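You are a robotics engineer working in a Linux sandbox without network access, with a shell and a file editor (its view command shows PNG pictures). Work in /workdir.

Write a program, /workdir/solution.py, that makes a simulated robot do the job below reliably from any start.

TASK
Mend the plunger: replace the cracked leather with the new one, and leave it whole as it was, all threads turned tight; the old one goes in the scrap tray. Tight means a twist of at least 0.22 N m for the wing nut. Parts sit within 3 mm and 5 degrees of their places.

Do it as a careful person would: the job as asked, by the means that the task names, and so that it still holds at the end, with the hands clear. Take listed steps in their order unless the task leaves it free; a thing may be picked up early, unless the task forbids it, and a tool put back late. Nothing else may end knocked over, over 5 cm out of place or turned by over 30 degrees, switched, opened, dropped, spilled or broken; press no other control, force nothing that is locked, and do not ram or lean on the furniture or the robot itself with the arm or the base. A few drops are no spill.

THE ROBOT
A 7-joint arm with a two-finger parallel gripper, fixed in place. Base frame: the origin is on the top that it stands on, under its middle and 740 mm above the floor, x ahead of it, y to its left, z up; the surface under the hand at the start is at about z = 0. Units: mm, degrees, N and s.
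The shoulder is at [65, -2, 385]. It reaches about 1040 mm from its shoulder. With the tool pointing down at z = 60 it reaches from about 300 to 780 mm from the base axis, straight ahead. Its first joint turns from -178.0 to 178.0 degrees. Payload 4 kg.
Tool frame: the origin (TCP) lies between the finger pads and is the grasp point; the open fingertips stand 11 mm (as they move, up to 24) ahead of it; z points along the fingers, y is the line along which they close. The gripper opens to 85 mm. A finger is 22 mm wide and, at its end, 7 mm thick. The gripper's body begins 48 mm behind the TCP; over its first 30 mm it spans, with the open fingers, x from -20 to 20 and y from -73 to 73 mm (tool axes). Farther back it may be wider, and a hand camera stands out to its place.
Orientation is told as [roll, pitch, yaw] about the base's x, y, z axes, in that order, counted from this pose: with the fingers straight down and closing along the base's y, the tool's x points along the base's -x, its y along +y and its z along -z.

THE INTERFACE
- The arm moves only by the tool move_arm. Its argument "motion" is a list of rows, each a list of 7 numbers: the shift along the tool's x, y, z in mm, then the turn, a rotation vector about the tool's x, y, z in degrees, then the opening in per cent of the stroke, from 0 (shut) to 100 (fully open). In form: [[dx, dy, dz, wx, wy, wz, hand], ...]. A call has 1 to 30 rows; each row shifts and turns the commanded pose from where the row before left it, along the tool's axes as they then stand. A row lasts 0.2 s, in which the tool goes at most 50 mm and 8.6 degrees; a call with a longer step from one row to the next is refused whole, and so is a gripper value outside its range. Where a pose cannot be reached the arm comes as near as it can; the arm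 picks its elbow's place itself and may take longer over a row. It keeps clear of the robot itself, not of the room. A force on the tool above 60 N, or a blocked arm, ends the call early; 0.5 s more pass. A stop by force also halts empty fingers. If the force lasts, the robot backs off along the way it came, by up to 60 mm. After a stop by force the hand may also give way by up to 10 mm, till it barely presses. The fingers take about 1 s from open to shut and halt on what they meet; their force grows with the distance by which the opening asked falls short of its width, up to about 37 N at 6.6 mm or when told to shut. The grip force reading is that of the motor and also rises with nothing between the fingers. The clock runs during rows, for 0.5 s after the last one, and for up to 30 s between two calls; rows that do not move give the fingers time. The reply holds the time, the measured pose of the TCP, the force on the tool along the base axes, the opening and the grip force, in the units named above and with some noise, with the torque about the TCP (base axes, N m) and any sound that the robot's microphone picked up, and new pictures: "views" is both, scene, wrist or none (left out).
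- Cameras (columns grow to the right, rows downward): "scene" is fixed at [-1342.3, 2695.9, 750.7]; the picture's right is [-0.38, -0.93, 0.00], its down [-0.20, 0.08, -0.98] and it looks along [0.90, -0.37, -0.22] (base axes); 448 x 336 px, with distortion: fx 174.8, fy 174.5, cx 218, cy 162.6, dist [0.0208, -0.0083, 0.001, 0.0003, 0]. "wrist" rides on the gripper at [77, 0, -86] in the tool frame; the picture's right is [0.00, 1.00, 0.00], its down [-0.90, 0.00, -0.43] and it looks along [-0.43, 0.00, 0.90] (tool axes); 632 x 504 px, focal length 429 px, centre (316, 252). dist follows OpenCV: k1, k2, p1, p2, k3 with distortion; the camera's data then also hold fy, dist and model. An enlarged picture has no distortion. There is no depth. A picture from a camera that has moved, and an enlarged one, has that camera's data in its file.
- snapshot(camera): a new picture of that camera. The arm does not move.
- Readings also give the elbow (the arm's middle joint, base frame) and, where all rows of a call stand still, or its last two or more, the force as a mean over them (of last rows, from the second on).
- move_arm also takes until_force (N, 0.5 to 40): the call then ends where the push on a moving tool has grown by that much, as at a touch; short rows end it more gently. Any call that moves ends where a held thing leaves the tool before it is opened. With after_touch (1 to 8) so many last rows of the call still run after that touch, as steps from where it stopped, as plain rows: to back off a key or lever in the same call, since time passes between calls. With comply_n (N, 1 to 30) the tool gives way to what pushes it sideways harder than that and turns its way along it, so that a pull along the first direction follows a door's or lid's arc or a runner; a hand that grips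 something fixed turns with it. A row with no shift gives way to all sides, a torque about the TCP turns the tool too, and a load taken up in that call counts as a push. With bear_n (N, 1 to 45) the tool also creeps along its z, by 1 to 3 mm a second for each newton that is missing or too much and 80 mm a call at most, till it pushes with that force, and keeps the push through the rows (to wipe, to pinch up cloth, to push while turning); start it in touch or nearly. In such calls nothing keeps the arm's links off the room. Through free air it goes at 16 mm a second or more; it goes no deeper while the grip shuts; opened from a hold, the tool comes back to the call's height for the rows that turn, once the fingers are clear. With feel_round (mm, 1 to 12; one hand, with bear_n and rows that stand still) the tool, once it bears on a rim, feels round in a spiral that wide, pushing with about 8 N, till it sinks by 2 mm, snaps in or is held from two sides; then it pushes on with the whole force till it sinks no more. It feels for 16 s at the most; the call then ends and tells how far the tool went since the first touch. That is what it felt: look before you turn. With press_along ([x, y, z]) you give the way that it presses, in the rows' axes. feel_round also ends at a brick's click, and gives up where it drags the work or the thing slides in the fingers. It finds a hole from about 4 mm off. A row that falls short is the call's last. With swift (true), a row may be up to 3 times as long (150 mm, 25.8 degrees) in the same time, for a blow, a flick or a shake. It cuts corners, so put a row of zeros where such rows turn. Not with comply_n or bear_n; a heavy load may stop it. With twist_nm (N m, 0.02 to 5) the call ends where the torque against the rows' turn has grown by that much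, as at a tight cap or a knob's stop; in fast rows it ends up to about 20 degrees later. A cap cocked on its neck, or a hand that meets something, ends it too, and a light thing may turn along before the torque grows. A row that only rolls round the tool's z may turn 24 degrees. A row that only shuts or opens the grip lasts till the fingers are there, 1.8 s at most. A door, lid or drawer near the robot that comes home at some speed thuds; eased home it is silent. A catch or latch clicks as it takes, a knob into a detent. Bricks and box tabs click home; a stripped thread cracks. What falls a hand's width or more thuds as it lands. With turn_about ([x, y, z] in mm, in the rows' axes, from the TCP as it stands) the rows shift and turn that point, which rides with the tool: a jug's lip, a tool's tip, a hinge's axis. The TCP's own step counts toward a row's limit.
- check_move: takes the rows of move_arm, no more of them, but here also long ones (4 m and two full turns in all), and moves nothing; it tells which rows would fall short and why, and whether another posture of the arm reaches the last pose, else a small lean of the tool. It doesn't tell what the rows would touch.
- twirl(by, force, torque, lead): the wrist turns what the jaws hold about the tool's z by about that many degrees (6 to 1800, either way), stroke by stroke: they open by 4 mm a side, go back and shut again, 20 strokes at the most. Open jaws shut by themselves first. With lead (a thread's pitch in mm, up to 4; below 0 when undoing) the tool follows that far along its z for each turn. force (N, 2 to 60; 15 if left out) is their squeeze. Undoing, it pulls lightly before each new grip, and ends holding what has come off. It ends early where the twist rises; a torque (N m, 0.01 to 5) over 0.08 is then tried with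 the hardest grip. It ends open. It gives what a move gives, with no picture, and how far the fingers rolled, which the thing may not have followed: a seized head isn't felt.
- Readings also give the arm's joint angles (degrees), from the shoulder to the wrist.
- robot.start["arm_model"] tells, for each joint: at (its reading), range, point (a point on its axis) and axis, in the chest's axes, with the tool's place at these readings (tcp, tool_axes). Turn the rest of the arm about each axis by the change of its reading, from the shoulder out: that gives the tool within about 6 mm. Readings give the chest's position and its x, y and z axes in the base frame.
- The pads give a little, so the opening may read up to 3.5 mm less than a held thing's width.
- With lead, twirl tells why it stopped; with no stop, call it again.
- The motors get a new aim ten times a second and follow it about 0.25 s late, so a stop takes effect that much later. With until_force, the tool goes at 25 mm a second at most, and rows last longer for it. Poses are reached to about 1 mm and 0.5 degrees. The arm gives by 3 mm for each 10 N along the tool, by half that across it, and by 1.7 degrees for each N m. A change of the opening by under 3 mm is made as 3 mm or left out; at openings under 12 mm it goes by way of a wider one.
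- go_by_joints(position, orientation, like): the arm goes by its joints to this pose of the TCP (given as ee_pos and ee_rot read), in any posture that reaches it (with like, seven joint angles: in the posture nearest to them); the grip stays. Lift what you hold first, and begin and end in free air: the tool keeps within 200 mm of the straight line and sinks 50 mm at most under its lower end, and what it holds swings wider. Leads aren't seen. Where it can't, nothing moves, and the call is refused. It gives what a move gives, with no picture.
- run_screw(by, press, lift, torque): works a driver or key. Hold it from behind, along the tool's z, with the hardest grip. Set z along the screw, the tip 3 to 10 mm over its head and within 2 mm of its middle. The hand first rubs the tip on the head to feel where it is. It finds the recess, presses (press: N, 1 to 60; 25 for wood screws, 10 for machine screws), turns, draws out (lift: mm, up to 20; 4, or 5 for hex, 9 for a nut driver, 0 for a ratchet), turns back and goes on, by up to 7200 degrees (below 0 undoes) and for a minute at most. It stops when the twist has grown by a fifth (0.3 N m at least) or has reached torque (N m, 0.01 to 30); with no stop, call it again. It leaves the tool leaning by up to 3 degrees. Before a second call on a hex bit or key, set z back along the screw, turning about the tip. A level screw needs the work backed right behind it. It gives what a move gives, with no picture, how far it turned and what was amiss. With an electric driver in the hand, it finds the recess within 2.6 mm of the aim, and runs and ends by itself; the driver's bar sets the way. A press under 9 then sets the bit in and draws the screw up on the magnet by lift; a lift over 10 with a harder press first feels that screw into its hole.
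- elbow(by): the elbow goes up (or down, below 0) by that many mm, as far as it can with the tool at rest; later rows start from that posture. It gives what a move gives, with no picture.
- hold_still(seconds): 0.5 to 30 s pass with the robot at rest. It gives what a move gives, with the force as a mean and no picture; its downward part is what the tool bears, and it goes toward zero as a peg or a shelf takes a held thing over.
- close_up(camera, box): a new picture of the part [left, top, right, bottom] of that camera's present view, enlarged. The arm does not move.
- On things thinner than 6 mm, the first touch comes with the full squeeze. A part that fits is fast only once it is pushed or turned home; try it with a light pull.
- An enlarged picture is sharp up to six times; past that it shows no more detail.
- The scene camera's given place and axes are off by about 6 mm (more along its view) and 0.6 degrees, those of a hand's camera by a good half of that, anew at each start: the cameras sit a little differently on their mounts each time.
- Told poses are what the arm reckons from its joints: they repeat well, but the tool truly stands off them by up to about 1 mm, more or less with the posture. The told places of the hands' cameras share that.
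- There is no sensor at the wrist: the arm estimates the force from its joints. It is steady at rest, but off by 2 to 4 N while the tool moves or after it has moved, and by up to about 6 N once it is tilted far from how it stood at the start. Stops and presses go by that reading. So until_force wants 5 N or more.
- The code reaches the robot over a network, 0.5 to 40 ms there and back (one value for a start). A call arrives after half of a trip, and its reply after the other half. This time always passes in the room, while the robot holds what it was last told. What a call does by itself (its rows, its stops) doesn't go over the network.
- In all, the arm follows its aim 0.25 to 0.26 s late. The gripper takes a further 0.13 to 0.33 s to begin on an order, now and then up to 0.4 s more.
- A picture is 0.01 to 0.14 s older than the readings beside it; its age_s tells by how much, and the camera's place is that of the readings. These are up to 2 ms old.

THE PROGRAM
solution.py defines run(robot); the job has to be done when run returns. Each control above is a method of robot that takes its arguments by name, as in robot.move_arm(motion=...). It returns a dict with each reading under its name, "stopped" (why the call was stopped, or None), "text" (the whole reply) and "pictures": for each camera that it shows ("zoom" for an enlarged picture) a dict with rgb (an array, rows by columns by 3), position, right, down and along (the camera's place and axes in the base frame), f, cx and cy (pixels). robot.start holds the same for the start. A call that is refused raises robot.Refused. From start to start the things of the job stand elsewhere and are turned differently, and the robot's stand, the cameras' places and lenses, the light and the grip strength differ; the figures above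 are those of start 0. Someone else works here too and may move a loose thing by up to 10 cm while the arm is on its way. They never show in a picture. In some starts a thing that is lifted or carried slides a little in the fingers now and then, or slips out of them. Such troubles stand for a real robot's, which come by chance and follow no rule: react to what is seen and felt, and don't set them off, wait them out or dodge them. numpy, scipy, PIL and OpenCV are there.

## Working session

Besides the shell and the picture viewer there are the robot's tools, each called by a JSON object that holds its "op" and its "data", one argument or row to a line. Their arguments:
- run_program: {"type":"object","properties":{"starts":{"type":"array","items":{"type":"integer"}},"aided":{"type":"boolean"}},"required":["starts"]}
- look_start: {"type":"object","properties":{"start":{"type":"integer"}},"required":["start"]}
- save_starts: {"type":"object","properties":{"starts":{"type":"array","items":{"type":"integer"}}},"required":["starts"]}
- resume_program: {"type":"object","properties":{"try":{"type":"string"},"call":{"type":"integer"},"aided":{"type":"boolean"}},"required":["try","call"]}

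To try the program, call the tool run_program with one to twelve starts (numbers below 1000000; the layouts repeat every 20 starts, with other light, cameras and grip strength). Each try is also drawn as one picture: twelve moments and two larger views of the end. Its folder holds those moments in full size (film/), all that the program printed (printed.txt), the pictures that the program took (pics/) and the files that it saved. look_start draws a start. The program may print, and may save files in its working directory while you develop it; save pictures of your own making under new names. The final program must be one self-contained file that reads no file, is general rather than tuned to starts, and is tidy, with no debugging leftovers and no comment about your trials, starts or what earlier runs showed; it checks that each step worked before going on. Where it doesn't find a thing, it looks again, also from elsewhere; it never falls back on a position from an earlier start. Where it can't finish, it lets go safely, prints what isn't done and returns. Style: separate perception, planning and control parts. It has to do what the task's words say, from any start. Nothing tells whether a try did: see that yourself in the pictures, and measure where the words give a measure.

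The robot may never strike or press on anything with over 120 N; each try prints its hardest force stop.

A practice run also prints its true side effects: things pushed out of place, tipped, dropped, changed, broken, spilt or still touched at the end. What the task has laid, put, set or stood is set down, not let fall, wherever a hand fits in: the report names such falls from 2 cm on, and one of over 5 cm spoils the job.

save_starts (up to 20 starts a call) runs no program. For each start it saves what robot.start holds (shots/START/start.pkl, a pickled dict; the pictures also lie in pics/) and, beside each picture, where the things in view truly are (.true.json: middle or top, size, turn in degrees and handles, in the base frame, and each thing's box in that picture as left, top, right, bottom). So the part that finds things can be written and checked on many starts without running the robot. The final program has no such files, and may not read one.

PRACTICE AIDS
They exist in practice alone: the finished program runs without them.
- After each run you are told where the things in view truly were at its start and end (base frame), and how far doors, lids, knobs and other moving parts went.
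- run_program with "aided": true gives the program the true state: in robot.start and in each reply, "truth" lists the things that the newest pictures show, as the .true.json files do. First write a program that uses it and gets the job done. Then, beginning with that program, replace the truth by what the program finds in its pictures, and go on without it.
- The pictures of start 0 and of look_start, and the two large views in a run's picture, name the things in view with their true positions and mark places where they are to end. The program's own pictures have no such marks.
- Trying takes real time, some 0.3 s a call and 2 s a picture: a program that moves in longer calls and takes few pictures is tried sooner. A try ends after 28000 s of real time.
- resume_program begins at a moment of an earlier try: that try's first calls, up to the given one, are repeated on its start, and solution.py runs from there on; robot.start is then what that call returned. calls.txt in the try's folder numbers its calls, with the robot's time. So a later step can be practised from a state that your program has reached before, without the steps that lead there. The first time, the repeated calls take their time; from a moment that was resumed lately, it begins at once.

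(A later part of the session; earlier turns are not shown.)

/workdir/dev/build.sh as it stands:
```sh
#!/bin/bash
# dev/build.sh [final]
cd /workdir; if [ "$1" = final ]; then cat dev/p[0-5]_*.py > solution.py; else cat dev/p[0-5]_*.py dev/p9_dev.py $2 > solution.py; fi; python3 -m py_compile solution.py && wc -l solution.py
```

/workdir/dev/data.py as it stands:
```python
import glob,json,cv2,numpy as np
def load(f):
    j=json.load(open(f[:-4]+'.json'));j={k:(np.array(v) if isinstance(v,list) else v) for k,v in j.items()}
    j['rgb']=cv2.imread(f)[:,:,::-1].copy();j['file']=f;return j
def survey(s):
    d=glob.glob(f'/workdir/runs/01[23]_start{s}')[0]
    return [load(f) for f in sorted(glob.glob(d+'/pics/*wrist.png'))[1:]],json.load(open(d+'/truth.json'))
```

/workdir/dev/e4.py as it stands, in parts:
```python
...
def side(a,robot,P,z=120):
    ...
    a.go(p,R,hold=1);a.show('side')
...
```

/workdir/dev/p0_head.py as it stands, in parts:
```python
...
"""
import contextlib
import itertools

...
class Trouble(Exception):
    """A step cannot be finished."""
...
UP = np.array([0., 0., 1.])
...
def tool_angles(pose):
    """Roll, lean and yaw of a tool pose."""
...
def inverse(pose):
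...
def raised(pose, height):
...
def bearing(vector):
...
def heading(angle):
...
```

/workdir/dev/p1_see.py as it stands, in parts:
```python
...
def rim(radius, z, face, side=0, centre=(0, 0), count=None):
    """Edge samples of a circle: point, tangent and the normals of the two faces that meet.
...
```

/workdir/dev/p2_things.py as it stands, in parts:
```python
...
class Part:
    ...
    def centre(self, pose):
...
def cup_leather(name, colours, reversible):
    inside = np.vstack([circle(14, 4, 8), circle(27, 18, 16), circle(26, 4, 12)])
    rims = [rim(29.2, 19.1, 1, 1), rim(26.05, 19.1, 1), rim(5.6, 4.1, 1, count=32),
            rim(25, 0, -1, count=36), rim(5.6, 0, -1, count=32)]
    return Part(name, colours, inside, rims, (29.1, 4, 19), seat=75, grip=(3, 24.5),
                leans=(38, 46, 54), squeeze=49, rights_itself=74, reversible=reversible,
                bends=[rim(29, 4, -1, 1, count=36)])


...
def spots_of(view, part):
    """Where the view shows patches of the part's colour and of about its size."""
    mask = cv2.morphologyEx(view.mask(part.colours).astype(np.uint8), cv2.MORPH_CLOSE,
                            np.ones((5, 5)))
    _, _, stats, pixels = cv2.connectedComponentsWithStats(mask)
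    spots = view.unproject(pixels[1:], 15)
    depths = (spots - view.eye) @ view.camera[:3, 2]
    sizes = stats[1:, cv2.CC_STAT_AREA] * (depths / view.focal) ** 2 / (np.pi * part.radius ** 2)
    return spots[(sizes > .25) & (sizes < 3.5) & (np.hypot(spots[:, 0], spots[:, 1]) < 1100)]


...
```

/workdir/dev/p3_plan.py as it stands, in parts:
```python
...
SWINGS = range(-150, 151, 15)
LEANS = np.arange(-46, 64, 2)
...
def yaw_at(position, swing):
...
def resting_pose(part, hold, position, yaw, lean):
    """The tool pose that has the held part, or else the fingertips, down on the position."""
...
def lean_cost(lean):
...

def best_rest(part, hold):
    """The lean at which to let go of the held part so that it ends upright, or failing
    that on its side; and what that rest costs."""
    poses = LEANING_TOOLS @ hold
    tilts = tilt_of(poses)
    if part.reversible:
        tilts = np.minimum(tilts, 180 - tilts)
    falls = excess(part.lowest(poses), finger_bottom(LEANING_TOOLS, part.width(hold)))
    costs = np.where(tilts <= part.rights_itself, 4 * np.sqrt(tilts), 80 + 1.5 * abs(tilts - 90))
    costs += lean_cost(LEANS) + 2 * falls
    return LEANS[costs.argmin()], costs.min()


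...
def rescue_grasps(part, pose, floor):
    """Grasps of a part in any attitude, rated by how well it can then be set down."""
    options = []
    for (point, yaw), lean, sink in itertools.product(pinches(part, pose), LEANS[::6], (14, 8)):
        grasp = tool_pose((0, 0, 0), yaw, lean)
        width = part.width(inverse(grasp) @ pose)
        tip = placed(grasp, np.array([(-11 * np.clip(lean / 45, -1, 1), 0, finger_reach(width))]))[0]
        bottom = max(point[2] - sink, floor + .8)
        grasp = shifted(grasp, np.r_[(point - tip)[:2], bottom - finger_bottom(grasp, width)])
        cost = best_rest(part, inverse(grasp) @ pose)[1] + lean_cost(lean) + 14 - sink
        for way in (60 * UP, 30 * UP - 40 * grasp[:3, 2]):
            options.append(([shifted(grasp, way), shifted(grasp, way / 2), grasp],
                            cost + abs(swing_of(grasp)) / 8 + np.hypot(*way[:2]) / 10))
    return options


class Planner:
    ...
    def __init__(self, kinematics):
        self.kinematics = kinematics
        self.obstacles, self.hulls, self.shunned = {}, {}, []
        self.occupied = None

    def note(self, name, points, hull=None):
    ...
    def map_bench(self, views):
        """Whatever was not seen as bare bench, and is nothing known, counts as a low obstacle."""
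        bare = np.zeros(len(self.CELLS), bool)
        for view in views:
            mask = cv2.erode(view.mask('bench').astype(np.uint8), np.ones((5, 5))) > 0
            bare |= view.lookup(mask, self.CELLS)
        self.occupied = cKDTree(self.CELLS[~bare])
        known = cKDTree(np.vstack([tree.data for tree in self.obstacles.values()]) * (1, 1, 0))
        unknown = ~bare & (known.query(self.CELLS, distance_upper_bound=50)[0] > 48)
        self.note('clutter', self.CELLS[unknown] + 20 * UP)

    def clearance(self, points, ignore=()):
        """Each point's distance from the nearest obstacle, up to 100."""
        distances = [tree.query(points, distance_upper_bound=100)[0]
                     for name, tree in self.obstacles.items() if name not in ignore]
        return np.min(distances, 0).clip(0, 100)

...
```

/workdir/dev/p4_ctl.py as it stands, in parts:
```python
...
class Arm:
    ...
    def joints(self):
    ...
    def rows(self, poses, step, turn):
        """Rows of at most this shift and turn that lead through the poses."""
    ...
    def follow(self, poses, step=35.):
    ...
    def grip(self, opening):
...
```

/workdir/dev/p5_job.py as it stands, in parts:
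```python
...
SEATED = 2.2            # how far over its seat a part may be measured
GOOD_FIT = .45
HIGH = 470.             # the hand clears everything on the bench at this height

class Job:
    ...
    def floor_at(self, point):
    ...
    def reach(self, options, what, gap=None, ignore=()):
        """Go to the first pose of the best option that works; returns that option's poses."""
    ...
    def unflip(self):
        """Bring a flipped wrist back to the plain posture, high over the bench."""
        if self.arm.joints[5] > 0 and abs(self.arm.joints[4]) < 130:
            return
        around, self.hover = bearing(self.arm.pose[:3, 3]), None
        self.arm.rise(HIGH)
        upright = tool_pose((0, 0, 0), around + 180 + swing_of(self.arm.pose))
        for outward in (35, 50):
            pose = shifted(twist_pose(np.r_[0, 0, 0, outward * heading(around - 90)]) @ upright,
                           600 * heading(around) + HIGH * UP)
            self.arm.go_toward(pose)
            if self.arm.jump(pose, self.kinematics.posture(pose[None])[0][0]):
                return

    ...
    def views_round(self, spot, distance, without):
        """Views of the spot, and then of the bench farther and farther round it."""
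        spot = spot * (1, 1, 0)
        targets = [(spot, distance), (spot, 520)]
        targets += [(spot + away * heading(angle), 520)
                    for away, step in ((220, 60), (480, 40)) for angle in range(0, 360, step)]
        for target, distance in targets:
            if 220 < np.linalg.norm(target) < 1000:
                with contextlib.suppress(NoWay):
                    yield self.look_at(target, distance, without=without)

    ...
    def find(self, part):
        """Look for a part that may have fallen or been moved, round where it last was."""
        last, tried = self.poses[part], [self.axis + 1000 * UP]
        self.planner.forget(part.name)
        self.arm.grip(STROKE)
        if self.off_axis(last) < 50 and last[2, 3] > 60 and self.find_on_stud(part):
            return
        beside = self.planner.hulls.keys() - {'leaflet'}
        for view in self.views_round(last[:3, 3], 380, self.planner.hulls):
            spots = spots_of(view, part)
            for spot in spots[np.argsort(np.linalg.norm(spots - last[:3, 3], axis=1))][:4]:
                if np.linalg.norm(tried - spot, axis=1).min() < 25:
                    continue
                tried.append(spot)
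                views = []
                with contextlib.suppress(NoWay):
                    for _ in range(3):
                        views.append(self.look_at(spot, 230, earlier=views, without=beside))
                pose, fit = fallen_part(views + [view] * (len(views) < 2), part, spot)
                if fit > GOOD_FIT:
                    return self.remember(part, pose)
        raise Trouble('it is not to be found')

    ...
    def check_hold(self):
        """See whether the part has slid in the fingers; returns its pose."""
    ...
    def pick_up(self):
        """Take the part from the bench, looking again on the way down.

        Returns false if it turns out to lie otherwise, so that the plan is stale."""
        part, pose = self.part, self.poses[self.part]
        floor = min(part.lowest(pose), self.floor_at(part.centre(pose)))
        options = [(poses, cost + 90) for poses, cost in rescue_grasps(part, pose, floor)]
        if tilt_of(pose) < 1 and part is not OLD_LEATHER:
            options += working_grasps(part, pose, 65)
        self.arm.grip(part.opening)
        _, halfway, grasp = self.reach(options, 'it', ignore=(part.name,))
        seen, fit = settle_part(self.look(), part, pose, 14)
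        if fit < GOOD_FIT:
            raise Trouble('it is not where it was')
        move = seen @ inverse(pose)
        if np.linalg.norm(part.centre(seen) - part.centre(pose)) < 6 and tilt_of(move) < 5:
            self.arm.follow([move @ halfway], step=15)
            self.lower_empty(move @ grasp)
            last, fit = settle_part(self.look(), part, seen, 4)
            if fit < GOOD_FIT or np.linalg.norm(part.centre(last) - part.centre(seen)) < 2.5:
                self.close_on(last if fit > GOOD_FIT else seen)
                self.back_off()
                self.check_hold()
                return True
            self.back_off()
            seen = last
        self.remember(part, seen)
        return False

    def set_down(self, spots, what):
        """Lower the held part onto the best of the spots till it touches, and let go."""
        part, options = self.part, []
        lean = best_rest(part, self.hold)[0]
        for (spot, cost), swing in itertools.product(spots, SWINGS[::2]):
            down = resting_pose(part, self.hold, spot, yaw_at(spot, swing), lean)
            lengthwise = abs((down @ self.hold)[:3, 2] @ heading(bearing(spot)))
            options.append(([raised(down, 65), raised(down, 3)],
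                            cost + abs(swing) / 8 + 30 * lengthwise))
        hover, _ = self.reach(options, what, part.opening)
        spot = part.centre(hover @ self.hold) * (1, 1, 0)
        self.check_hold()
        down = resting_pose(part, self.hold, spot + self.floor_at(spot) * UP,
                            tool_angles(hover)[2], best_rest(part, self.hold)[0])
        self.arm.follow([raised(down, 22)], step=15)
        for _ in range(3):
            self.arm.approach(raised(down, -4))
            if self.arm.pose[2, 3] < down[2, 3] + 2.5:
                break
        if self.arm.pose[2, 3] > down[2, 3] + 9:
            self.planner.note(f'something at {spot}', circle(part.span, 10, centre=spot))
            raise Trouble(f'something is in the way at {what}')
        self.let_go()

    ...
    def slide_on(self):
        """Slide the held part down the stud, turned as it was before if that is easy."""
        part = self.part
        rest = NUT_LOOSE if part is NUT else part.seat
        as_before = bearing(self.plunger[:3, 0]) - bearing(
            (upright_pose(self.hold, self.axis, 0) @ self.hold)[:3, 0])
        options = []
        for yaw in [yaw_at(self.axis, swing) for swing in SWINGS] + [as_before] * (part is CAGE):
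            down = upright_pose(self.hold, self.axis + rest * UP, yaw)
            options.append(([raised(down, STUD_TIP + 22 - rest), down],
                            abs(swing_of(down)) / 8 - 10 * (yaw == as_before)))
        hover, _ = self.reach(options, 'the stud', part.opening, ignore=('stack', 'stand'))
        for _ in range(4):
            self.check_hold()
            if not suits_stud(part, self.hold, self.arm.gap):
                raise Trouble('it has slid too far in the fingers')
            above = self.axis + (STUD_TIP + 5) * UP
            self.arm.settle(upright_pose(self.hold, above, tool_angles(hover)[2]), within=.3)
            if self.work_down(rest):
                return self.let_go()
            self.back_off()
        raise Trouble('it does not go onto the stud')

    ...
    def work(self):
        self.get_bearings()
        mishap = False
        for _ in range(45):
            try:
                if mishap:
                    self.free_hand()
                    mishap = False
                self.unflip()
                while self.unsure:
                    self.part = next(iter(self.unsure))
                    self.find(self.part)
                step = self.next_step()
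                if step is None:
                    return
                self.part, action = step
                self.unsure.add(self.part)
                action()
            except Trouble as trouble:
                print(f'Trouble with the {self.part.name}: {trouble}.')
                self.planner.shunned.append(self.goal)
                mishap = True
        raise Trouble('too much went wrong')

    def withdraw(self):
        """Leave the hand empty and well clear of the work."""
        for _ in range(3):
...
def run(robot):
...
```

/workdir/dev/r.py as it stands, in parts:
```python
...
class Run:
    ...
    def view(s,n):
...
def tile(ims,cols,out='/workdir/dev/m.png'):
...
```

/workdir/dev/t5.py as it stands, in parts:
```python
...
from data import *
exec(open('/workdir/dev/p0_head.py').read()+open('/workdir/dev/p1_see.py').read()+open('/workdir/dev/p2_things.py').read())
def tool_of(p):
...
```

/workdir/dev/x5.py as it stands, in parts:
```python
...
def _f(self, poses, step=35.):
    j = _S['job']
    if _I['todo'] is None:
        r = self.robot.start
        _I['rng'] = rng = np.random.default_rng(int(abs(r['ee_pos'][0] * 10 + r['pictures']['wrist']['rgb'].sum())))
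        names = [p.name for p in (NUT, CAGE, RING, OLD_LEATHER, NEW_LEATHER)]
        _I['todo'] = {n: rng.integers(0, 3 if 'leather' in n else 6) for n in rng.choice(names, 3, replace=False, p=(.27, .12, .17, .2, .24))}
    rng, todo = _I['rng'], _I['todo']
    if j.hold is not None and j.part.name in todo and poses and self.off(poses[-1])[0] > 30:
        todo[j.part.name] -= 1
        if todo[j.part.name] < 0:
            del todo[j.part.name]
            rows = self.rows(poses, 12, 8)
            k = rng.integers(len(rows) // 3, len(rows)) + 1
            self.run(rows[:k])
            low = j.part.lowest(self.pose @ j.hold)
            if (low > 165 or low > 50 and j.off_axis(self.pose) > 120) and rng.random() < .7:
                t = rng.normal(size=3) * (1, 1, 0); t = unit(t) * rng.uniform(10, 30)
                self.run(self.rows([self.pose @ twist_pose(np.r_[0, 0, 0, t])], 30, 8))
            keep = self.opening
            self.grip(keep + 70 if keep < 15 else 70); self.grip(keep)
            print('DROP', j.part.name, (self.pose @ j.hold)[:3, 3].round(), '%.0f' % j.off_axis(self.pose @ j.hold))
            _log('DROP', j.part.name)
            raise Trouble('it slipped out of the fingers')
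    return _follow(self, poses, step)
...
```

```bash
cd /workdir; python3 - <<'E'
p='dev/p2_things.py';s=open(p).read()
s=s.replace("bends=[rim(29, 4, -1, 1, count=36)]","bends=[rim(28.8, 4.4, -1, 1, count=36)]")
s=s.replace("    return spots[(sizes > .25) & (sizes < 3.5) & (np.hypot(spots[:, 0], spots[:, 1]) < 1100)]","    return spots[(sizes > .25) & (sizes < 3.5)]")
open(p,'w').write(s)

p='dev/p3_plan.py';s=open(p).read()
s=s.replace('''def best_rest(part, hold):
    """The lean at which to let go of the held part so that it ends upright, or failing
    that on its side; and what that rest costs."""''','''def rest_costs(part, hold):
    """For each of the leans, what it costs to let go of the held part like that.

    The part should end upright, or failing that on its side."""''')
s=s.replace('''    costs += lean_cost(LEANS) + 2 * falls
    return LEANS[costs.argmin()], costs.min()
''','''    return costs + lean_cost(LEANS) + 2 * falls


def rests(part, hold, spots):
    """Options to set the held part down on one of the spots."""
    costs = rest_costs(part, hold)
    best, options = costs.argmin(), []
    leans = [k for k in range(best % 5, len(LEANS), 5) if costs[k] < costs[best] + 45]
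    for (spot, cost), swing, k in itertools.product(spots, SWINGS[::2], leans):
        down = resting_pose(part, hold, spot, yaw_at(spot, swing), LEANS[k])
        lengthwise = abs((down @ hold)[:3, 2] @ heading(bearing(spot)))
        options.append(([raised(down, 65), raised(down, 3)],
                        cost + 4 * costs[k] + abs(swing) / 8 + 30 * lengthwise))
    return options
''')
s=s.replace("cost = best_rest(part, inverse(grasp) @ pose)[1] + lean_cost(lean)","cost = rest_costs(part, inverse(grasp) @ pose).min() + lean_cost(lean)")
s=s.replace("        self.occupied = None\n","        self.bare = self.occupied = None\n")
s=s.replace("        self.occupied = cKDTree(self.CELLS[~bare])\n","        self.bare, self.occupied = cKDTree(self.CELLS[bare]), cKDTree(self.CELLS[~bare])\n")
s=s.replace('''    def clearance(self''','''    def on_bench(self, point):
        """Whether the point is over the part of the bench that was surveyed and is in reach."""
        return 200 < np.hypot(*point[:2]) < 1000 and self.bare.query(point * (1, 1, 0))[0] < 70

    def clearance(self''')
open(p,'w').write(s)

p='dev/p5_job.py';s=open(p).read()
s=s.replace("            if 220 < np.linalg.norm(target) < 1000:\n","            if self.planner.on_bench(target):\n")
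s=s.replace('''            spots = spots_of(view, part)
            for spot in spots[np.argsort(np.linalg.norm(spots - last[:3, 3], axis=1))][:4]:
''','''            spots = filter(self.planner.on_bench, spots_of(view, part))
            for spot in sorted(spots, key=lambda spot: np.linalg.norm(spot - last[:3, 3]))[:4]:
''')
a=s.index("        part, options = self.part, []\n        lean = best_rest");b=s.index("        self.arm.follow([raised(down, 22)], step=15)")
s=s[:a]+'''        part = self.part
        for _ in range(3):
            hold = self.hold
            hover, _ = self.reach(rests(part, hold, spots), what, part.opening)
            self.check_hold()
            if self.hold is hold:
                break
        spot, (_, lean, yaw) = part.centre(hover @ hold) * (1, 1, 0), tool_angles(hover)
        down = resting_pose(part, self.hold, spot + self.floor_at(spot) * UP, yaw, lean)
'''+s[b:]
s=s.replace('''        if fit < GOOD_FIT:
            raise Trouble('it is not where it was')''','''        if fit < FAIR_FIT:
            raise Trouble('it is not where it was')''')
s=s.replace("GOOD_FIT = .45\n","GOOD_FIT, FAIR_FIT = .45, .33   # shares of a part's edges that are met in the picture\n")
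s=s.replace('''        mishap = False
        for _ in range(45):''','''        mishap, troubles = False, collections.Counter()
        for _ in range(50):''')
s=s.replace('''                print(f'Trouble with the {self.part.name}: {trouble}.')
                self.planner.shunned.append(self.goal)
                mishap = True
''','''                print(f'Trouble with the {self.part.name}: {trouble}.')
                self.planner.shunned.append(self.goal)
                mishap = True
                troubles[self.part, str(trouble)] += 1
                if max(troubles.values()) > 6:
                    break
''')
open(p,'w').write(s)
p='dev/p0_head.py';s=open(p).read()
s=s.replace("import contextlib\n","import collections\nimport contextlib\n")
open(p,'w').write(s)
E
grep -n best_rest dev/p[0-5]*.py; f() { awk -v a=$2 -v b=$3 '$1>=a && $1<=b' runs/$1/log.txt | grep -vE 'stops so far: [0-9]+$|stopped in row.*changed' | sed -E 's/ +/ /g; s/ F\[.*gap/ gap/' | cut -c1-${4:-210}; }; f 026_start45 530 645 190 | awk '/SHORT|False/{if(k++>5)next} !/SHORT|False/{k=0} 1' | grep -v 'reach' | head -48
```

```text
 538.9 travel . -> True [191.9, 216.7, 102.6] [0.1, 55.1, 69.5] gap 85.0/0 J[79, 67, 25, 93, -13, 80, -158]
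 538.9 travel . -> False [191.9, 216.7, 102.6] [0.1, 55.1, 69.5] gap 85.0/0 J[79, 67, 25, 93, -13, 80, -158]
 538.9 SHORT would fall short: row 3, 4, 5, 6, 7, 8, 9, 10, 11, 12, 13, 14, 15, 16, 17, 18 (row 3: the arm would meet the robot's body; short by 9.0 mm and 7.0 degrees; no clear posture reac
 538.9 SHORT would fall short: row 3, 4, 5, 6, 7, 8, 9, 10, 11, 12, 13, 14, 15, 16, 17, 18 (row 3: the arm would meet the robot's body; short by 9.0 mm and 7.0 degrees; no clear posture reac
 542.6 travel . -> True [123.4, 178.8, 123.5] [0.0, 37.9, 129.7] gap 85.0/0 J[112, 46, 16, 129, 13, 39, -160]
 542.6 = fallen_part #74 brass ring (P([164.12 131.29 1.8 ] tilt 3.0 yaw 103), 0.68) TRUE [164.0, 131.0] z0 0.0 yaw 16.0 tilt 180 1.0s
 542.6 > remember brass ring P([164.12 131.29 1.8 ] tilt 3.0 yaw 103) 
 542.6 > add brass ring
 542.6 > pick_up 
 545.5 grip 57.20 -> None [123.5, 178.5, 123.7] [0.0, 38.1, 129.6] gap 57.0/0 J[112, 46, 16, 129, 13, 39, -160]
 545.5 travel . -> False [123.5, 178.5, 123.7] [0.0, 38.1, 129.6] gap 57.0/0 J[112, 46, 16, 129, 13, 39, -160]
 545.5 !! pick_up NoWay('there is no clear way to it')
 545.5 !! add NoWay('there is no clear way to it')
 545.5 > free_hand 
 550.0 grip 57.20 -> None [123.5, 178.5, 123.7] [0.0, 38.1, 129.6] gap 57.0/0 J[112, 46, 16, 129, 13, 39, -160]
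 550.7 > find brass ring 
 552.2 grip 85.00 -> None [123.5, 178.5, 123.6] [0.0, 38.1, 129.6] gap 85.0/0 J[112, 46, 16, 129, 13, 39, -160]
 552.2 travel . -> False [123.5, 178.5, 123.6] [0.0, 38.1, 129.6] gap 85.0/0 J[112, 46, 16, 129, 13, 39, -160]
 556.3 travel . -> True [343.4, 250.6, 391.7] [-0.1, 38.1, 109.0] gap 85.0/0 J[84, 30, 33, 86, 16, 90, -125]
 556.3 = spots_of #75 brass ring [[161.95 129.27 15. ]] TRUE [164.0, 131.0] z0 0.0 yaw 16.0 tilt 180 0.0s
 559.3 travel . -> True [152.7, 188.5, 123.3] [0.3, 38.1, 98.9] gap 85.0/0 J[96, 49, 23, 120, -4, 50, -153]
 577.8 travel . -> True [249.2, 142.5, 101.9] [-0.2, 55.0, 8.4] gap 85.0/0 J[174, -73, 139, 100, 22, 75, 141]
 578.8 travel . -> False [249.2, 142.3, 101.9] [-0.2, 55.0, 8.4] gap 85.0/0 J[175, -72, 141, 100, 20, 75, 142]
 578.8 SHORT would fall short: row 11, 12, 13, 14, 15, 16, 17, 18, 19, 20, 21, 22, 23, 25, 26 (row 11: the arm would meet the robot's body; short by 5.0 mm and 4.0 degrees; no clear posture 
 578.8 SHORT would fall short: row 11, 12, 13, 14, 15, 16, 17, 18, 19, 20, 21, 22, 23, 25, 26 (row 11: the arm would meet the robot's body; short by 5.0 mm and 4.0 degrees; no clear posture 
 589.0 travel . -> True [176.4, 168.6, 133.0] [-0.1, -10.0, -111.3] gap 85.0/0 J[72, 31, 19, 142, -22, 20, 36]
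 589.0 = fallen_part #78 brass ring (P([163.55 132.23 0.71] tilt 0.4 yaw -103), 0.88) TRUE [164.0, 131.0] z0 0.0 yaw 16.0 tilt 180 0.9s
 589.0 > remember brass ring P([163.55 132.23 0.71] tilt 0.4 yaw -103) 
 589.0 > add brass ring
 589.0 > pick_up 
 591.5 grip 57.20 -> None [176.5, 168.6, 133.0] [-0.2, -9.9, -111.3] gap 57.0/0 J[72, 31, 19, 142, -22, 20, 36]
 591.5 travel . -> False [176.5, 168.6, 133.0] [-0.2, -9.9, -111.3] gap 57.0/0 J[72, 31, 19, 142, -22, 20, 36]
 605.3 travel . -> True [167.7, 127.4, 89.2] [0.0, 37.8, -44.9] gap 57.0/0 J[-40, 75, -55, 143, 70, 30, 61]
 605.3 = settle_part #79 brass ring (P([163.44 132.32 0. ] tilt 0.0 yaw -103), 0.90) TRUE [164.0, 131.0] z0 0.0 yaw 16.0 tilt 180 0.0s
 608.0 approach P([167.52 128.24 29.53] tilt 142.0 yaw 135) -> False [168.2, 128.0, 30.1] [0.0, 38.1, -45.4] gap 57.0/0 J[-37, 82, -44, 140, 85, 25, 55]
 610.1 = settle_part #80 brass ring (P([163.53 132.42 0. ] tilt 0.0 yaw -103), 0.90) TRUE [164.0, 131.0] z0 0.0 yaw 16.0 tilt 180 0.0s
 612.0 grip 0.00 -> None [166.9, 128.4, 28.9] [0.1, 37.6, -45.3] gap 44.8/23 J[-36, 82, -44, 140, 88, 24, 52]
 613.9 = part_in_hand #81 brass ring (P([-12.84 0.43 26.32] tilt 144.0 yaw -117), 0.90) slide [1.6, 0.7, 0.4, 0.2] world P([163.53 132.62 61.42] tilt 1.7 yaw -103) TRUE [164.0, 131.0] z0 61.
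 613.9 > set_down . a free spot 
 636.8 travel . -> True [214.2, 472.5, 94.8] [-0.2, 37.6, 154.8] gap 44.8/24 J[-82, -61, -165, 83, 26, 56, -132]
 636.8 = part_in_hand #82 brass ring (P([-13.59 -0.6 26.08] tilt 143.7 yaw -117), 0.97) slide [1.3, -0.1, -0.6, -0.0] world P([219.14 470.93 65.84] tilt 1.3 yaw 97) TRUE [218.0, 471.0] z0 66
 640.1 approach P([215.17 472.26 25.02] tilt 142.0 yaw -25) -> True [215.9, 472.3, 28.7] [0.0, 38.2, 155.0] gap 44.8/24 J[-82, -69, -164, 80, 24, 52, -134]
 640.1 > let_go 
 641.4 grip 57.20 -> None [214.9, 472.7, 29.1] [0.0, 38.2, 155.0] gap 57.7/0 J[-82, -69, -164, 80, 24, 52, -134]
 643.3 = settle_part #83 brass ring (P([220.19 471.62 0. ] tilt 0.0 yaw 97), 0.79) TRUE [220.0, 471.0] z0 0.0 yaw -144.0 tilt 180 0.0s
 643.3 > remember brass ring P([220.19 471.62 0. ] tilt 0.0 yaw 97) 
 643.3 > add brass ring
 643.3 > pick_up 
```

```bash
cd /workdir; python3 - <<'E'
p='dev/p3_plan.py';s=open(p).read()
s=s.replace("return 200 < np.hypot(*point[:2]) < 1000","return 160 < np.hypot(*point[:2]) < 1000")
open(p,'w').write(s)
p='dev/p5_job.py';s=open(p).read()
s=s.replace('''        """Bring a flipped wrist back to the plain posture, high over the bench."""
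        if self.arm.joints[5] > 0 and abs(self.arm.joints[4]) < 130:
            return''','''        """Bring a flipped shoulder or wrist back to the plain posture, high over the bench."""
        _, _, shoulder, _, roll, pitch, _ = self.arm.joints
        if abs(shoulder) < 110 and abs(roll) < 130 and pitch > 0:
            return''')
open(p,'w').write(s)
p='dev/x5.py';s=open(p).read()
s=s.replace("self.grip(keep + 70 if keep < 15 else 70); self.grip(keep)","self.grip(70)\n            if low < 45: self.run(self.rows([raised(self.pose, 40)], 30, 8))\n            self.grip(keep)")
open(p,'w').write(s)
E
dev/build.sh dev dev/x5.py
```

```text
1860 solution.py
```

{"op": "run_program", "data": {
  "starts": [51,42,43,44,46,47,52,53,54,55],
  "aided": true
}}

```text
start 51: the program ran to its end; ended at 789 s after 587 calls; force stops 0; side effects: none; picture: runs/027_start51/film.png
truly, at the start (base frame, mm): new leather middle [501.0, 29.0, 10.0], turned -113.0 degrees; brass ring middle [622.0, 155.0, 93.0], turned 45.0 degrees; valve cage middle [622.0, 155.0, 125.0], turned 45.0 degrees; wing nut middle [622.0, 155.0, 155.0], turned 45.0 degrees; cracked leather middle [622.0, 155.0, 85.0], turned 45.0 degrees; scrap tin top [792.0, 325.0, 4.0], turned 45.0 degrees
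truly, at the end (base frame, mm): 
DROP valve cage [620. -10.  63.] 165
Trouble with the valve cage: it slipped out of the fingers.
DROP cracked leather [630. 148. 169.] 10
Trouble with the cracked leather: it slipped out of the fingers.
DROP new leather [621. 146. 246.] 9
Trouble with the new leather: it slipped out of the fingers.
The plunger is mended.
END 789.2

start 42: the program ran to its end; ended at 784 s after 560 calls; force stops 0; side effects: none; picture: runs/027_start42/film.png
truly, at the start (base frame, mm): new leather middle [735.0, -37.0, 10.0], turned -93.0 degrees; brass ring middle [552.0, -14.0, 93.0], turned 135.0 degrees; valve cage middle [552.0, -14.0, 125.0], turned 135.0 degrees; wing nut middle [552.0, -14.0, 155.0], turned 135.0 degrees; cracked leather middle [552.0, -14.0, 85.0], turned 135.0 degrees; scrap tin top [382.0, 156.0, 4.0], turned 135.0 degrees
truly, at the end (base frame, mm): new leather middle [551.0, -15.0, 84.0], turned -96.0 degrees; brass ring middle [552.0, -14.0, 93.0], turned 134.0 degrees; valve cage middle [552.0, -15.0, 125.0], turned 134.0 degrees; wing nut middle [552.0, -14.0, 155.0], turned 130.0 degrees; cracked leather middle [383.0, 157.0, 14.0], turned 79.0 degrees; scrap tin top [382.0, 156.0, 4.0], turned 135.0 degrees; scrap tray middle [382.0, 156.0, 13.0], turned 135.0 degrees; leaflet middle [459.0, -329.0, 133.0], turned 140.0 degrees; press block middle [834.0, -14.0, 11.0], turned 123.0 degrees
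DROP wing nut [640.  90.  74.] 135
Trouble with the wing nut: it slipped out of the fingers.
DROP cracked leather [388. 224. 197.] 289
Trouble with the cracked leather: it slipped out of the fingers.
Trouble with the new leather: it slipped out of the fingers.
Trouble with the wing nut: it slipped out of the fingers.
Trouble with the wing nut: it slipped out of the fingers.
The plunger is mended.
END 784.1

start 43: the program ran to its end; ended at 646 s after 451 calls; force stops 0; side effects: plunger cup old was dropped, not set down; picture: runs/027_start43/film.png
truly, at the start (base frame, mm): new leather middle [455.0, 523.0, 10.0], turned -50.0 degrees; brass ring middle [400.0, 380.0, 93.0], turned 180.0 degrees; valve cage middle [400.0, 380.0, 125.0], turned 180.0 degrees; cracked leather middle [400.0, 380.0, 85.0], turned 180.0 degrees; scrap tin top [160.0, 380.0, 4.0], turned 180.0 degrees; scrap tray middle [160.0, 380.0, 13.0], turned 180.0 degrees
truly, at the end (base frame, mm): new leather middle [401.0, 380.0, 84.0], turned -8.0 degrees; brass ring middle [400.0, 380.0, 93.0], turned 180.0 degrees; valve cage middle [400.0, 379.0, 125.0], turned 179.0 degrees; wing nut middle [400.0, 380.0, 155.0], turned -165.0 degrees; cracked leather middle [123.0, 381.0, 24.0], turned 156.0 degrees; scrap tin top [160.0, 380.0, 4.0], turned 180.0 degrees; leaflet middle [472.0, 94.0, 133.0], turned -179.0 degrees; scrap tray middle [160.0, 380.0, 13.0], turned 180.0 degrees; press block middle [600.0, 580.0, 11.0], turned 168.0 degrees
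DROP cracked leather [119. 381. 113.] 282
Trouble with the cracked leather: it slipped out of the fingers.
DROP new leather [390. 383. 188.] 11
Trouble with the new leather: it slipped out of the fingers.
The plunger is mended.
END 645.7

start 44: the program ran to its end; ended at 742 s after 535 calls; force stops 0; side effects: none; picture: runs/027_start44/film.png
truly, at the start (base frame, mm): new leather middle [682.0, 323.0, 10.0], turned 72.0 degrees; brass ring middle [500.0, 280.0, 93.0], turned 180.0 degrees; valve cage middle [500.0, 280.0, 125.0], turned -180.0 degrees; wing nut middle [500.0, 280.0, 155.0], turned -180.0 degrees; cracked leather middle [500.0, 280.0, 85.0], turned 180.0 degrees; scrap tin top [260.0, 280.0, 4.0], turned 180.0 degrees
truly, at the end (base frame, mm): new leather middle [500.0, 281.0, 84.0], turned 72.0 degrees; brass ring middle [500.0, 280.0, 93.0], turned -105.0 degrees; valve cage middle [501.0, 280.0, 125.0], turned -180.0 degrees; wing nut middle [500.0, 280.0, 155.0], turned -167.0 degrees; cracked leather middle [261.0, 280.0, 14.0], turned 170.0 degrees; scrap tin top [260.0, 280.0, 4.0], turned 180.0 degrees; leaflet middle [672.0, 80.0, 133.0], turned -172.0 degrees; scrap tray middle [260.0, 280.0, 13.0], turned 180.0 degrees; press block middle [700.0, 480.0, 11.0], turned 168.0 degrees
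DROP wing nut [500. 410.  83.] 130
Trouble with the wing nut: it slipped out of the fingers.
DROP new leather [636. 313. 375.] 140
Trouble with the new leather: it slipped out of the fingers.
Trouble with the brass ring: it slipped out of the fingers.
DROP brass ring [597. 396.  73.] 152
Trouble with the brass ring: it slipped out of the fingers.
The plunger is mended.
END 741.6

start 46: the program ran to its end; ended at 982 s after 791 calls; force stops 0; side effects: none; picture: runs/027_start46/film.png
truly, at the start (base frame, mm): new leather middle [579.0, 367.0, 10.0], turned 172.0 degrees; brass ring middle [450.0, 330.0, 93.0], turned 180.0 degrees; valve cage middle [450.0, 330.0, 125.0], turned 180.0 degrees; wing nut middle [450.0, 330.0, 155.0], turned 180.0 degrees; cracked leather middle [450.0, 330.0, 85.0], turned 180.0 degrees; scrap tin top [210.0, 330.0, 4.0], turned 180.0 degrees
truly, at the end (base frame, mm): new leather middle [451.0, 330.0, 84.0], turned -118.0 degrees; brass ring middle [451.0, 330.0, 93.0], turned 138.0 degrees; valve cage middle [451.0, 329.0, 125.0], turned -180.0 degrees; wing nut middle [450.0, 330.0, 155.0], turned -173.0 degrees; cracked leather middle [210.0, 328.0, 14.0], turned -136.0 degrees; leaflet middle [663.0, 132.0, 133.0], turned 176.0 degrees; scrap tray middle [209.0, 327.0, 13.0], turned -179.0 degrees; press block middle [650.0, 530.0, 11.0], turned 168.0 degrees
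Trouble with the brass ring: it slipped out of the fingers.
DROP cracked leather [152. 332. 134.] 298
Trouble with the cracked leather: it slipped out of the fingers.
Trouble with the cracked leather: it is not to be found.
Trouble with the cracked leather: it is not to be found.
Trouble with the new leather: the fingers did not close on it.
DROP new leather [589. 277.  82.] 149
Trouble with the new leather: it slipped out of the fingers.
The plunger is mended.
END 981.6

start 47: the program ran to its end; ended at 654 s after 468 calls; force stops 0; side effects: none; picture: runs/027_start47/film.png
truly, at the start (base frame, mm): new leather middle [631.0, 351.0, 10.0], turned 125.0 degrees; cracked leather middle [450.0, 380.0, 85.0], turned 180.0 degrees; scrap tin top [210.0, 380.0, 4.0], turned 180.0 degrees; leaflet middle [661.0, 171.0, 133.0], turned 174.0 degrees
truly, at the end (base frame, mm): new leather middle [450.0, 379.0, 84.0], turned 164.0 degrees; brass ring middle [450.0, 379.0, 93.0], turned 175.0 degrees; valve cage middle [451.0, 380.0, 125.0], turned 180.0 degrees; wing nut middle [450.0, 380.0, 155.0], turned -158.0 degrees; cracked leather middle [210.0, 382.0, 14.0], turned -123.0 degrees; scrap tin top [210.0, 380.0, 4.0], turned -180.0 degrees; leaflet middle [661.0, 171.0, 133.0], turned 174.0 degrees; scrap tray middle [210.0, 380.0, 13.0], turned -180.0 degrees; press block middle [650.0, 580.0, 11.0], turned 168.0 degrees
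DROP wing nut [439. 520.  73.] 141
Trouble with the wing nut: it slipped out of the fingers.
DROP cracked leather [303. 416. 199.] 151
Trouble with the cracked leather: it slipped out of the fingers.
The plunger is mended.
END 654.2

start 52: the program ran to its end; ended at 590 s after 486 calls; force stops 0; side effects: none; picture: runs/027_start52/film.png
truly, at the start (base frame, mm): new leather middle [217.0, 615.0, 10.0], turned -26.0 degrees; brass ring middle [269.0, 438.0, 93.0], turned 45.0 degrees; valve cage middle [269.0, 438.0, 125.0], turned 45.0 degrees; wing nut middle [269.0, 438.0, 155.0], turned 45.0 degrees; cracked leather middle [269.0, 438.0, 85.0], turned 45.0 degrees; scrap tin top [439.0, 608.0, 4.0], turned 45.0 degrees; press block middle [269.0, 156.0, 11.0], turned 33.0 degrees
truly, at the end (base frame, mm): brass ring middle [77.0, 696.0, 22.0], turned 135.0 degrees; scrap tin top [439.0, 608.0, 4.0], turned 45.0 degrees; leaflet middle [-48.0, 491.0, 133.0], turned 38.0 degrees; scrap tray middle [439.0, 608.0, 13.0], turned 45.0 degrees
Trouble with the wing nut: it slipped out of the fingers.
Trouble with the wing nut: it slipped out of the fingers.
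DROP brass ring [260. 452. 182.] 16
Trouble with the brass ring: it slipped out of the fingers.
Trouble with the new leather: it is not where it was.
DROP new leather [238. 785.  64.] 348
Trouble with the new leather: it slipped out of the fingers.
Trouble with the brass ring: there is no clear way to it.
Trouble with the brass ring: there is no clear way to it.
Trouble with the brass ring: there is no clear way to it.
Trouble with the brass ring: there is no clear way to it.
Trouble with the brass ring: there is no clear way to it.
Trouble with the brass ring: there is no clear way to it.
Trouble with the brass ring: there is no clear way to it.
Giving up: too much went wrong.
Not done: the brass ring is not in its place; the valve cage is not in its place; the wing nut is not in its place; the wing nut is not tightened.
END 590.1

start 53: the program ran to its end; ended at 620 s after 425 calls; force stops 0; side effects: plunger cup old was dropped, not set down; picture: runs/027_start53/film.png
truly, at the start (base frame, mm): new leather middle [700.0, 280.0, 10.0], turned -5.0 degrees; brass ring middle [500.0, 280.0, 93.0], turned 180.0 degrees; valve cage middle [500.0, 280.0, 125.0], turned 180.0 degrees; cracked leather middle [500.0, 280.0, 85.0], turned 180.0 degrees; scrap tin top [260.0, 280.0, 4.0], turned 180.0 degrees; leaflet middle [450.0, -38.0, 133.0], turned 161.0 degrees
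truly, at the end (base frame, mm): new leather middle [500.0, 280.0, 84.0], turned -102.0 degrees; brass ring middle [501.0, 280.0, 93.0], turned 180.0 degrees; valve cage middle [501.0, 280.0, 125.0], turned 180.0 degrees; wing nut middle [500.0, 280.0, 155.0], turned -170.0 degrees; cracked leather middle [245.0, 281.0, 14.0], turned 172.0 degrees; scrap tin top [260.0, 280.0, 4.0], turned 180.0 degrees; scrap tray middle [260.0, 280.0, 13.0], turned 180.0 degrees; leaflet middle [450.0, -38.0, 133.0], turned 161.0 degrees; press block middle [700.0, 480.0, 11.0], turned 168.0 degrees
DROP cracked leather [246. 282.  92.] 255
Trouble with the cracked leather: it slipped out of the fingers.
The plunger is mended.
END 620.0

start 54: the program ran to its end; ended at 755 s after 546 calls; force stops 0; side effects: none; picture: runs/027_start54/film.png
truly, at the start (base frame, mm): new leather middle [650.0, -163.0, 10.0], turned 95.0 degrees; brass ring middle [481.0, 57.0, 93.0], turned 135.0 degrees; valve cage middle [481.0, 57.0, 125.0], turned 135.0 degrees; wing nut middle [481.0, 57.0, 155.0], turned 135.0 degrees; cracked leather middle [481.0, 57.0, 85.0], turned 135.0 degrees; scrap tin top [311.0, 226.0, 4.0], turned 135.0 degrees; leaflet middle [429.0, -271.0, 133.0], turned 151.0 degrees
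truly, at the end (base frame, mm): new leather middle [481.0, 56.0, 84.0], turned -153.0 degrees; brass ring middle [481.0, 56.0, 93.0], turned 83.0 degrees; valve cage middle [481.0, 57.0, 125.0], turned 137.0 degrees; wing nut middle [481.0, 57.0, 155.0], turned 163.0 degrees; cracked leather middle [310.0, 227.0, 14.0], turned 105.0 degrees; scrap tin top [311.0, 226.0, 4.0], turned 135.0 degrees; scrap tray middle [311.0, 226.0, 13.0], turned 135.0 degrees; leaflet middle [429.0, -271.0, 133.0], turned 151.0 degrees; press block middle [764.0, 57.0, 11.0], turned 123.0 degrees
DROP wing nut [560. 170.  84.] 139
Trouble with the wing nut: it slipped out of the fingers.
DROP brass ring [480.  57. 179.] 0
Trouble with the brass ring: it slipped out of the fingers.
DROP new leather [515.  20. 196.] 51
Trouble with the new leather: it slipped out of the fingers.
Trouble with the new leather: there is no clear way to it.
The plunger is mended.
END 754.6

start 55: the program ran to its end; ended at 670 s after 469 calls; force stops 0; side effects: none; picture: runs/027_start55/film.png
truly, at the start (base frame, mm): new leather middle [570.0, 479.0, 10.0], turned 107.0 degrees; brass ring middle [550.0, 380.0, 93.0], turned 180.0 degrees; valve cage middle [550.0, 380.0, 125.0], turned 180.0 degrees; wing nut middle [550.0, 380.0, 155.0], turned 180.0 degrees; cracked leather middle [550.0, 380.0, 85.0], turned 180.0 degrees; scrap tin top [310.0, 380.0, 4.0], turned 180.0 degrees; scrap tray middle [310.0, 380.0, 13.0], turned 180.0 degrees
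truly, at the end (base frame, mm): new leather middle [550.0, 380.0, 84.0], turned 40.0 degrees; brass ring middle [551.0, 380.0, 93.0], turned 179.0 degrees; valve cage middle [551.0, 380.0, 125.0], turned -180.0 degrees; wing nut middle [550.0, 380.0, 155.0], turned -167.0 degrees; cracked leather middle [311.0, 380.0, 14.0], turned 151.0 degrees; scrap tin top [310.0, 380.0, 4.0], turned 180.0 degrees; leaflet middle [659.0, 139.0, 133.0], turned -175.0 degrees; scrap tray middle [310.0, 380.0, 13.0], turned 180.0 degrees; press block middle [750.0, 580.0, 11.0], turned 168.0 degrees
DROP new leather [560. 421. 375.] 42
Trouble with the new leather: it slipped out of the fingers.
The plunger is mended.
END 669.9
```

```bash
cd /workdir; python3 dev/sm.py '027_*' | grep -vE '^  screw|: (z[0-9]+/t[0-9]+( feel)? ?)+$' | sed -E "s/it slipped out of the fingers/slip/; s/free_hand/fh/g; s/( short)+/ short+/g; s/ part_o#[0-9]+\(t0.0 f0.00[^)]*\)//g" | cut -c1-330 | grep -vE "slip' fh find (find_on_stud )?fallen#[0-9]+\(t(0|1|2)\.[0-9] f0.[6-9]. true z[04].0 t0\)$"
```

```text
027_start42 
  281.1 remove cracked: !!'slip' fh find fallen#41(t179.9 f0.81 true z0.0 t180)
  326.2 remove cracked: find fallen#52(t179.4 f0.82 true z4.0 t180)
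027_start43 
  257.3 remove cracked: !!'slip' fh find fallen#39(t25.2 f0.74 true z-1.0 t25)
  466.0 add wing nu: settle#70(t0.0 f0.54 true z0.0 t0) z152/t0
027_start44 
  441.2 add brass r: !!'slip' fh find fallen#66(t179.4 f0.71 true z0.0 t0)
  510.2 add brass r: settle#74(t0.0 f0.54 true z0.0 t0) z79/t0
027_start46 
  276.2 remove cracked: !!'slip' fh find fallen#43(t176.1 f0.30 true z-1.0 t33) fallen#46(t73.4 f0.00 true z-1.0 t33) short+ fallen#53(t105.8 f0.08) short+ JUMP+ fallen#63(t155.4 f0.00) fallen#66(t42.7 f0.27) !!'it is not to be found' fh find fallen#70(t13.1 f0.35 true z-1.0 t33) fallen#77(t103.8 f0.00 true z-1.0 t33) short+ fal
  579.7 remove cracked: settle#96(t33.8 f0.41 true z-1.0 t33)
  609.9 add new lea: settle#103(t0.0 f0.00 true z0.0 t0) !!'the fingers did not close on it' fh find fallen#107(t0.5 f0.91 true z0.0 t0)
  678.5 add new lea: z139/t0 feel z75/t0(#119 fit 0.47)
  748.8 add valve c: settle#128(t0.0 f0.46 true z0.0 t0) z133/t1 feel z110/t1 feel z107/t0
027_start47 
  394.7 add brass r: z138/t1 feel z79/t0(#62 fit 0.37)
027_start51 
  284.4 remove cracked: !!'slip' fh find find_on_stud fallen#42(t179.7 f0.78 true z0.0 t180)
  331.9 remove cracked: short+ find short+ fallen#52(t178.7 f0.65)
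  391.4 add new lea: !!'slip' fh find find_on_stud fallen#62(t159.2 f0.00) fallen#65(t164.0 f0.89 true z-3.0 t164)
  451.4 add new lea: find fallen#73(t1.4 f0.77 true z0.0 t0)
  489.3 add new lea: feel
027_start52 
  46.6 remove wing nu: !!'slip' fh find find_on_stud
  214.1 remove wing nu: !!'slip' fh find find_on_stud
  289.3 remove brass r: !!'slip' fh find find_on_stud fallen#45(t92.6 f0.83 true z-6.0 t90)
  384.5 add new lea: settle#51(t0.0 f0.00 true z0.0 t0) !!'it is not where it was' fh find short+ fallen#55(t0.8 f0.87 true z0.0 t0)
  436.8 add new lea: z156/t0 feel z139/t1 feel z75/t0 JUMP+
  496.8 add brass r: !!'there is no clear way to it' fh find fallen#73(t87.1 f0.80 true z-6.0 t90)
  519.8 add brass r: !!'there is no clear way to it' fh find fallen#77(t92.5 f0.75 true z-6.0 t90)
  532.8 add brass r: !!'there is no clear way to it' fh find fallen#81(t92.9 f0.81 true z-6.0 t90)
  545.4 add brass r: !!'there is no clear way to it' fh find fallen#85(t89.8 f0.76 true z-6.0 t90)
  560.1 add brass r: !!'there is no clear way to it' fh find fallen#89(t87.1 f0.82 true z-6.0 t90)
  572.9 add brass r: !!'there is no clear way to it' fh find fallen#93(t87.0 f0.81 true z-6.0 t90)
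  585.5 add brass r: !!'there is no clear way to it'
027_start53 
027_start54 
  244.3 remove brass r: !!'slip' fh find find_on_stud
  328.5 add new lea: !!'slip' fh find fallen#49(t54.4 f0.94 true z5.0 t54)
  378.2 add new lea: settle#50(t54.4 f0.50 true z5.0 t54)
  382.8 add new lea: !!'there is no clear way to it' fh find fallen#54(t107.7 f0.32 true z5.0 t54) fallen#61(t54.5 f0.81 true z5.0 t54)
  421.9 add new lea: settle#63(t54.5 f0.41 true z5.0 t54)
027_start55 
  293.6 add new lea: !!'slip' fh find find_on_stud fallen#47(t179.5 f0.72 true z0.0 t180)
  344.7 add new lea: find fallen#55(t0.7 f0.87 true z0.0 t0)
```

```bash
cd /workdir; cat > dev/w8.py <<'E'
import sys;sys.path.insert(0,'dev')
from r import *
ims=[]
for a in sys.argv[1:]:
    d,ns=a.split(':');R=Run(d)
    for n in map(int,ns.split(',')):
        im=np.ascontiguousarray(R.view(n)._rgb[:,:,::-1]);im=(255*(im/255.)**.75).astype(np.uint8);im=cv2.resize(im[:420,66:566],(400,336),interpolation=cv2.INTER_AREA);cv2.putText(im,'%s #%d'%(d[-7:],n),(4,16),0,.55,(0,0,255),1);ims.append(im)
tile(ims,4)
E
python3 dev/w8.py 027_start52:70,71,72,73 027_start46:40,41,42,43 027_start54:47,48,49,50;  grep -E 'find_leaflet' runs/027_start52/log.txt; grep -E "remember brass" runs/027_start52/log.txt | sed -n '2,4p'
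```

```text
  19.6   = find_leaflet #5 P([-60.3  486.07   0.  ] tilt 0.0 yaw 37)  0.3s
 337.2   > remember brass ring P([ 65.06 684.88  22.78] tilt 92.6 yaw -138) 
 519.8   > remember brass ring P([ 84.59 704.77  20.09] tilt 87.1 yaw -132) 
 532.8   > remember brass ring P([ 65.02 684.84  21.3 ] tilt 92.5 yaw -136) 
```

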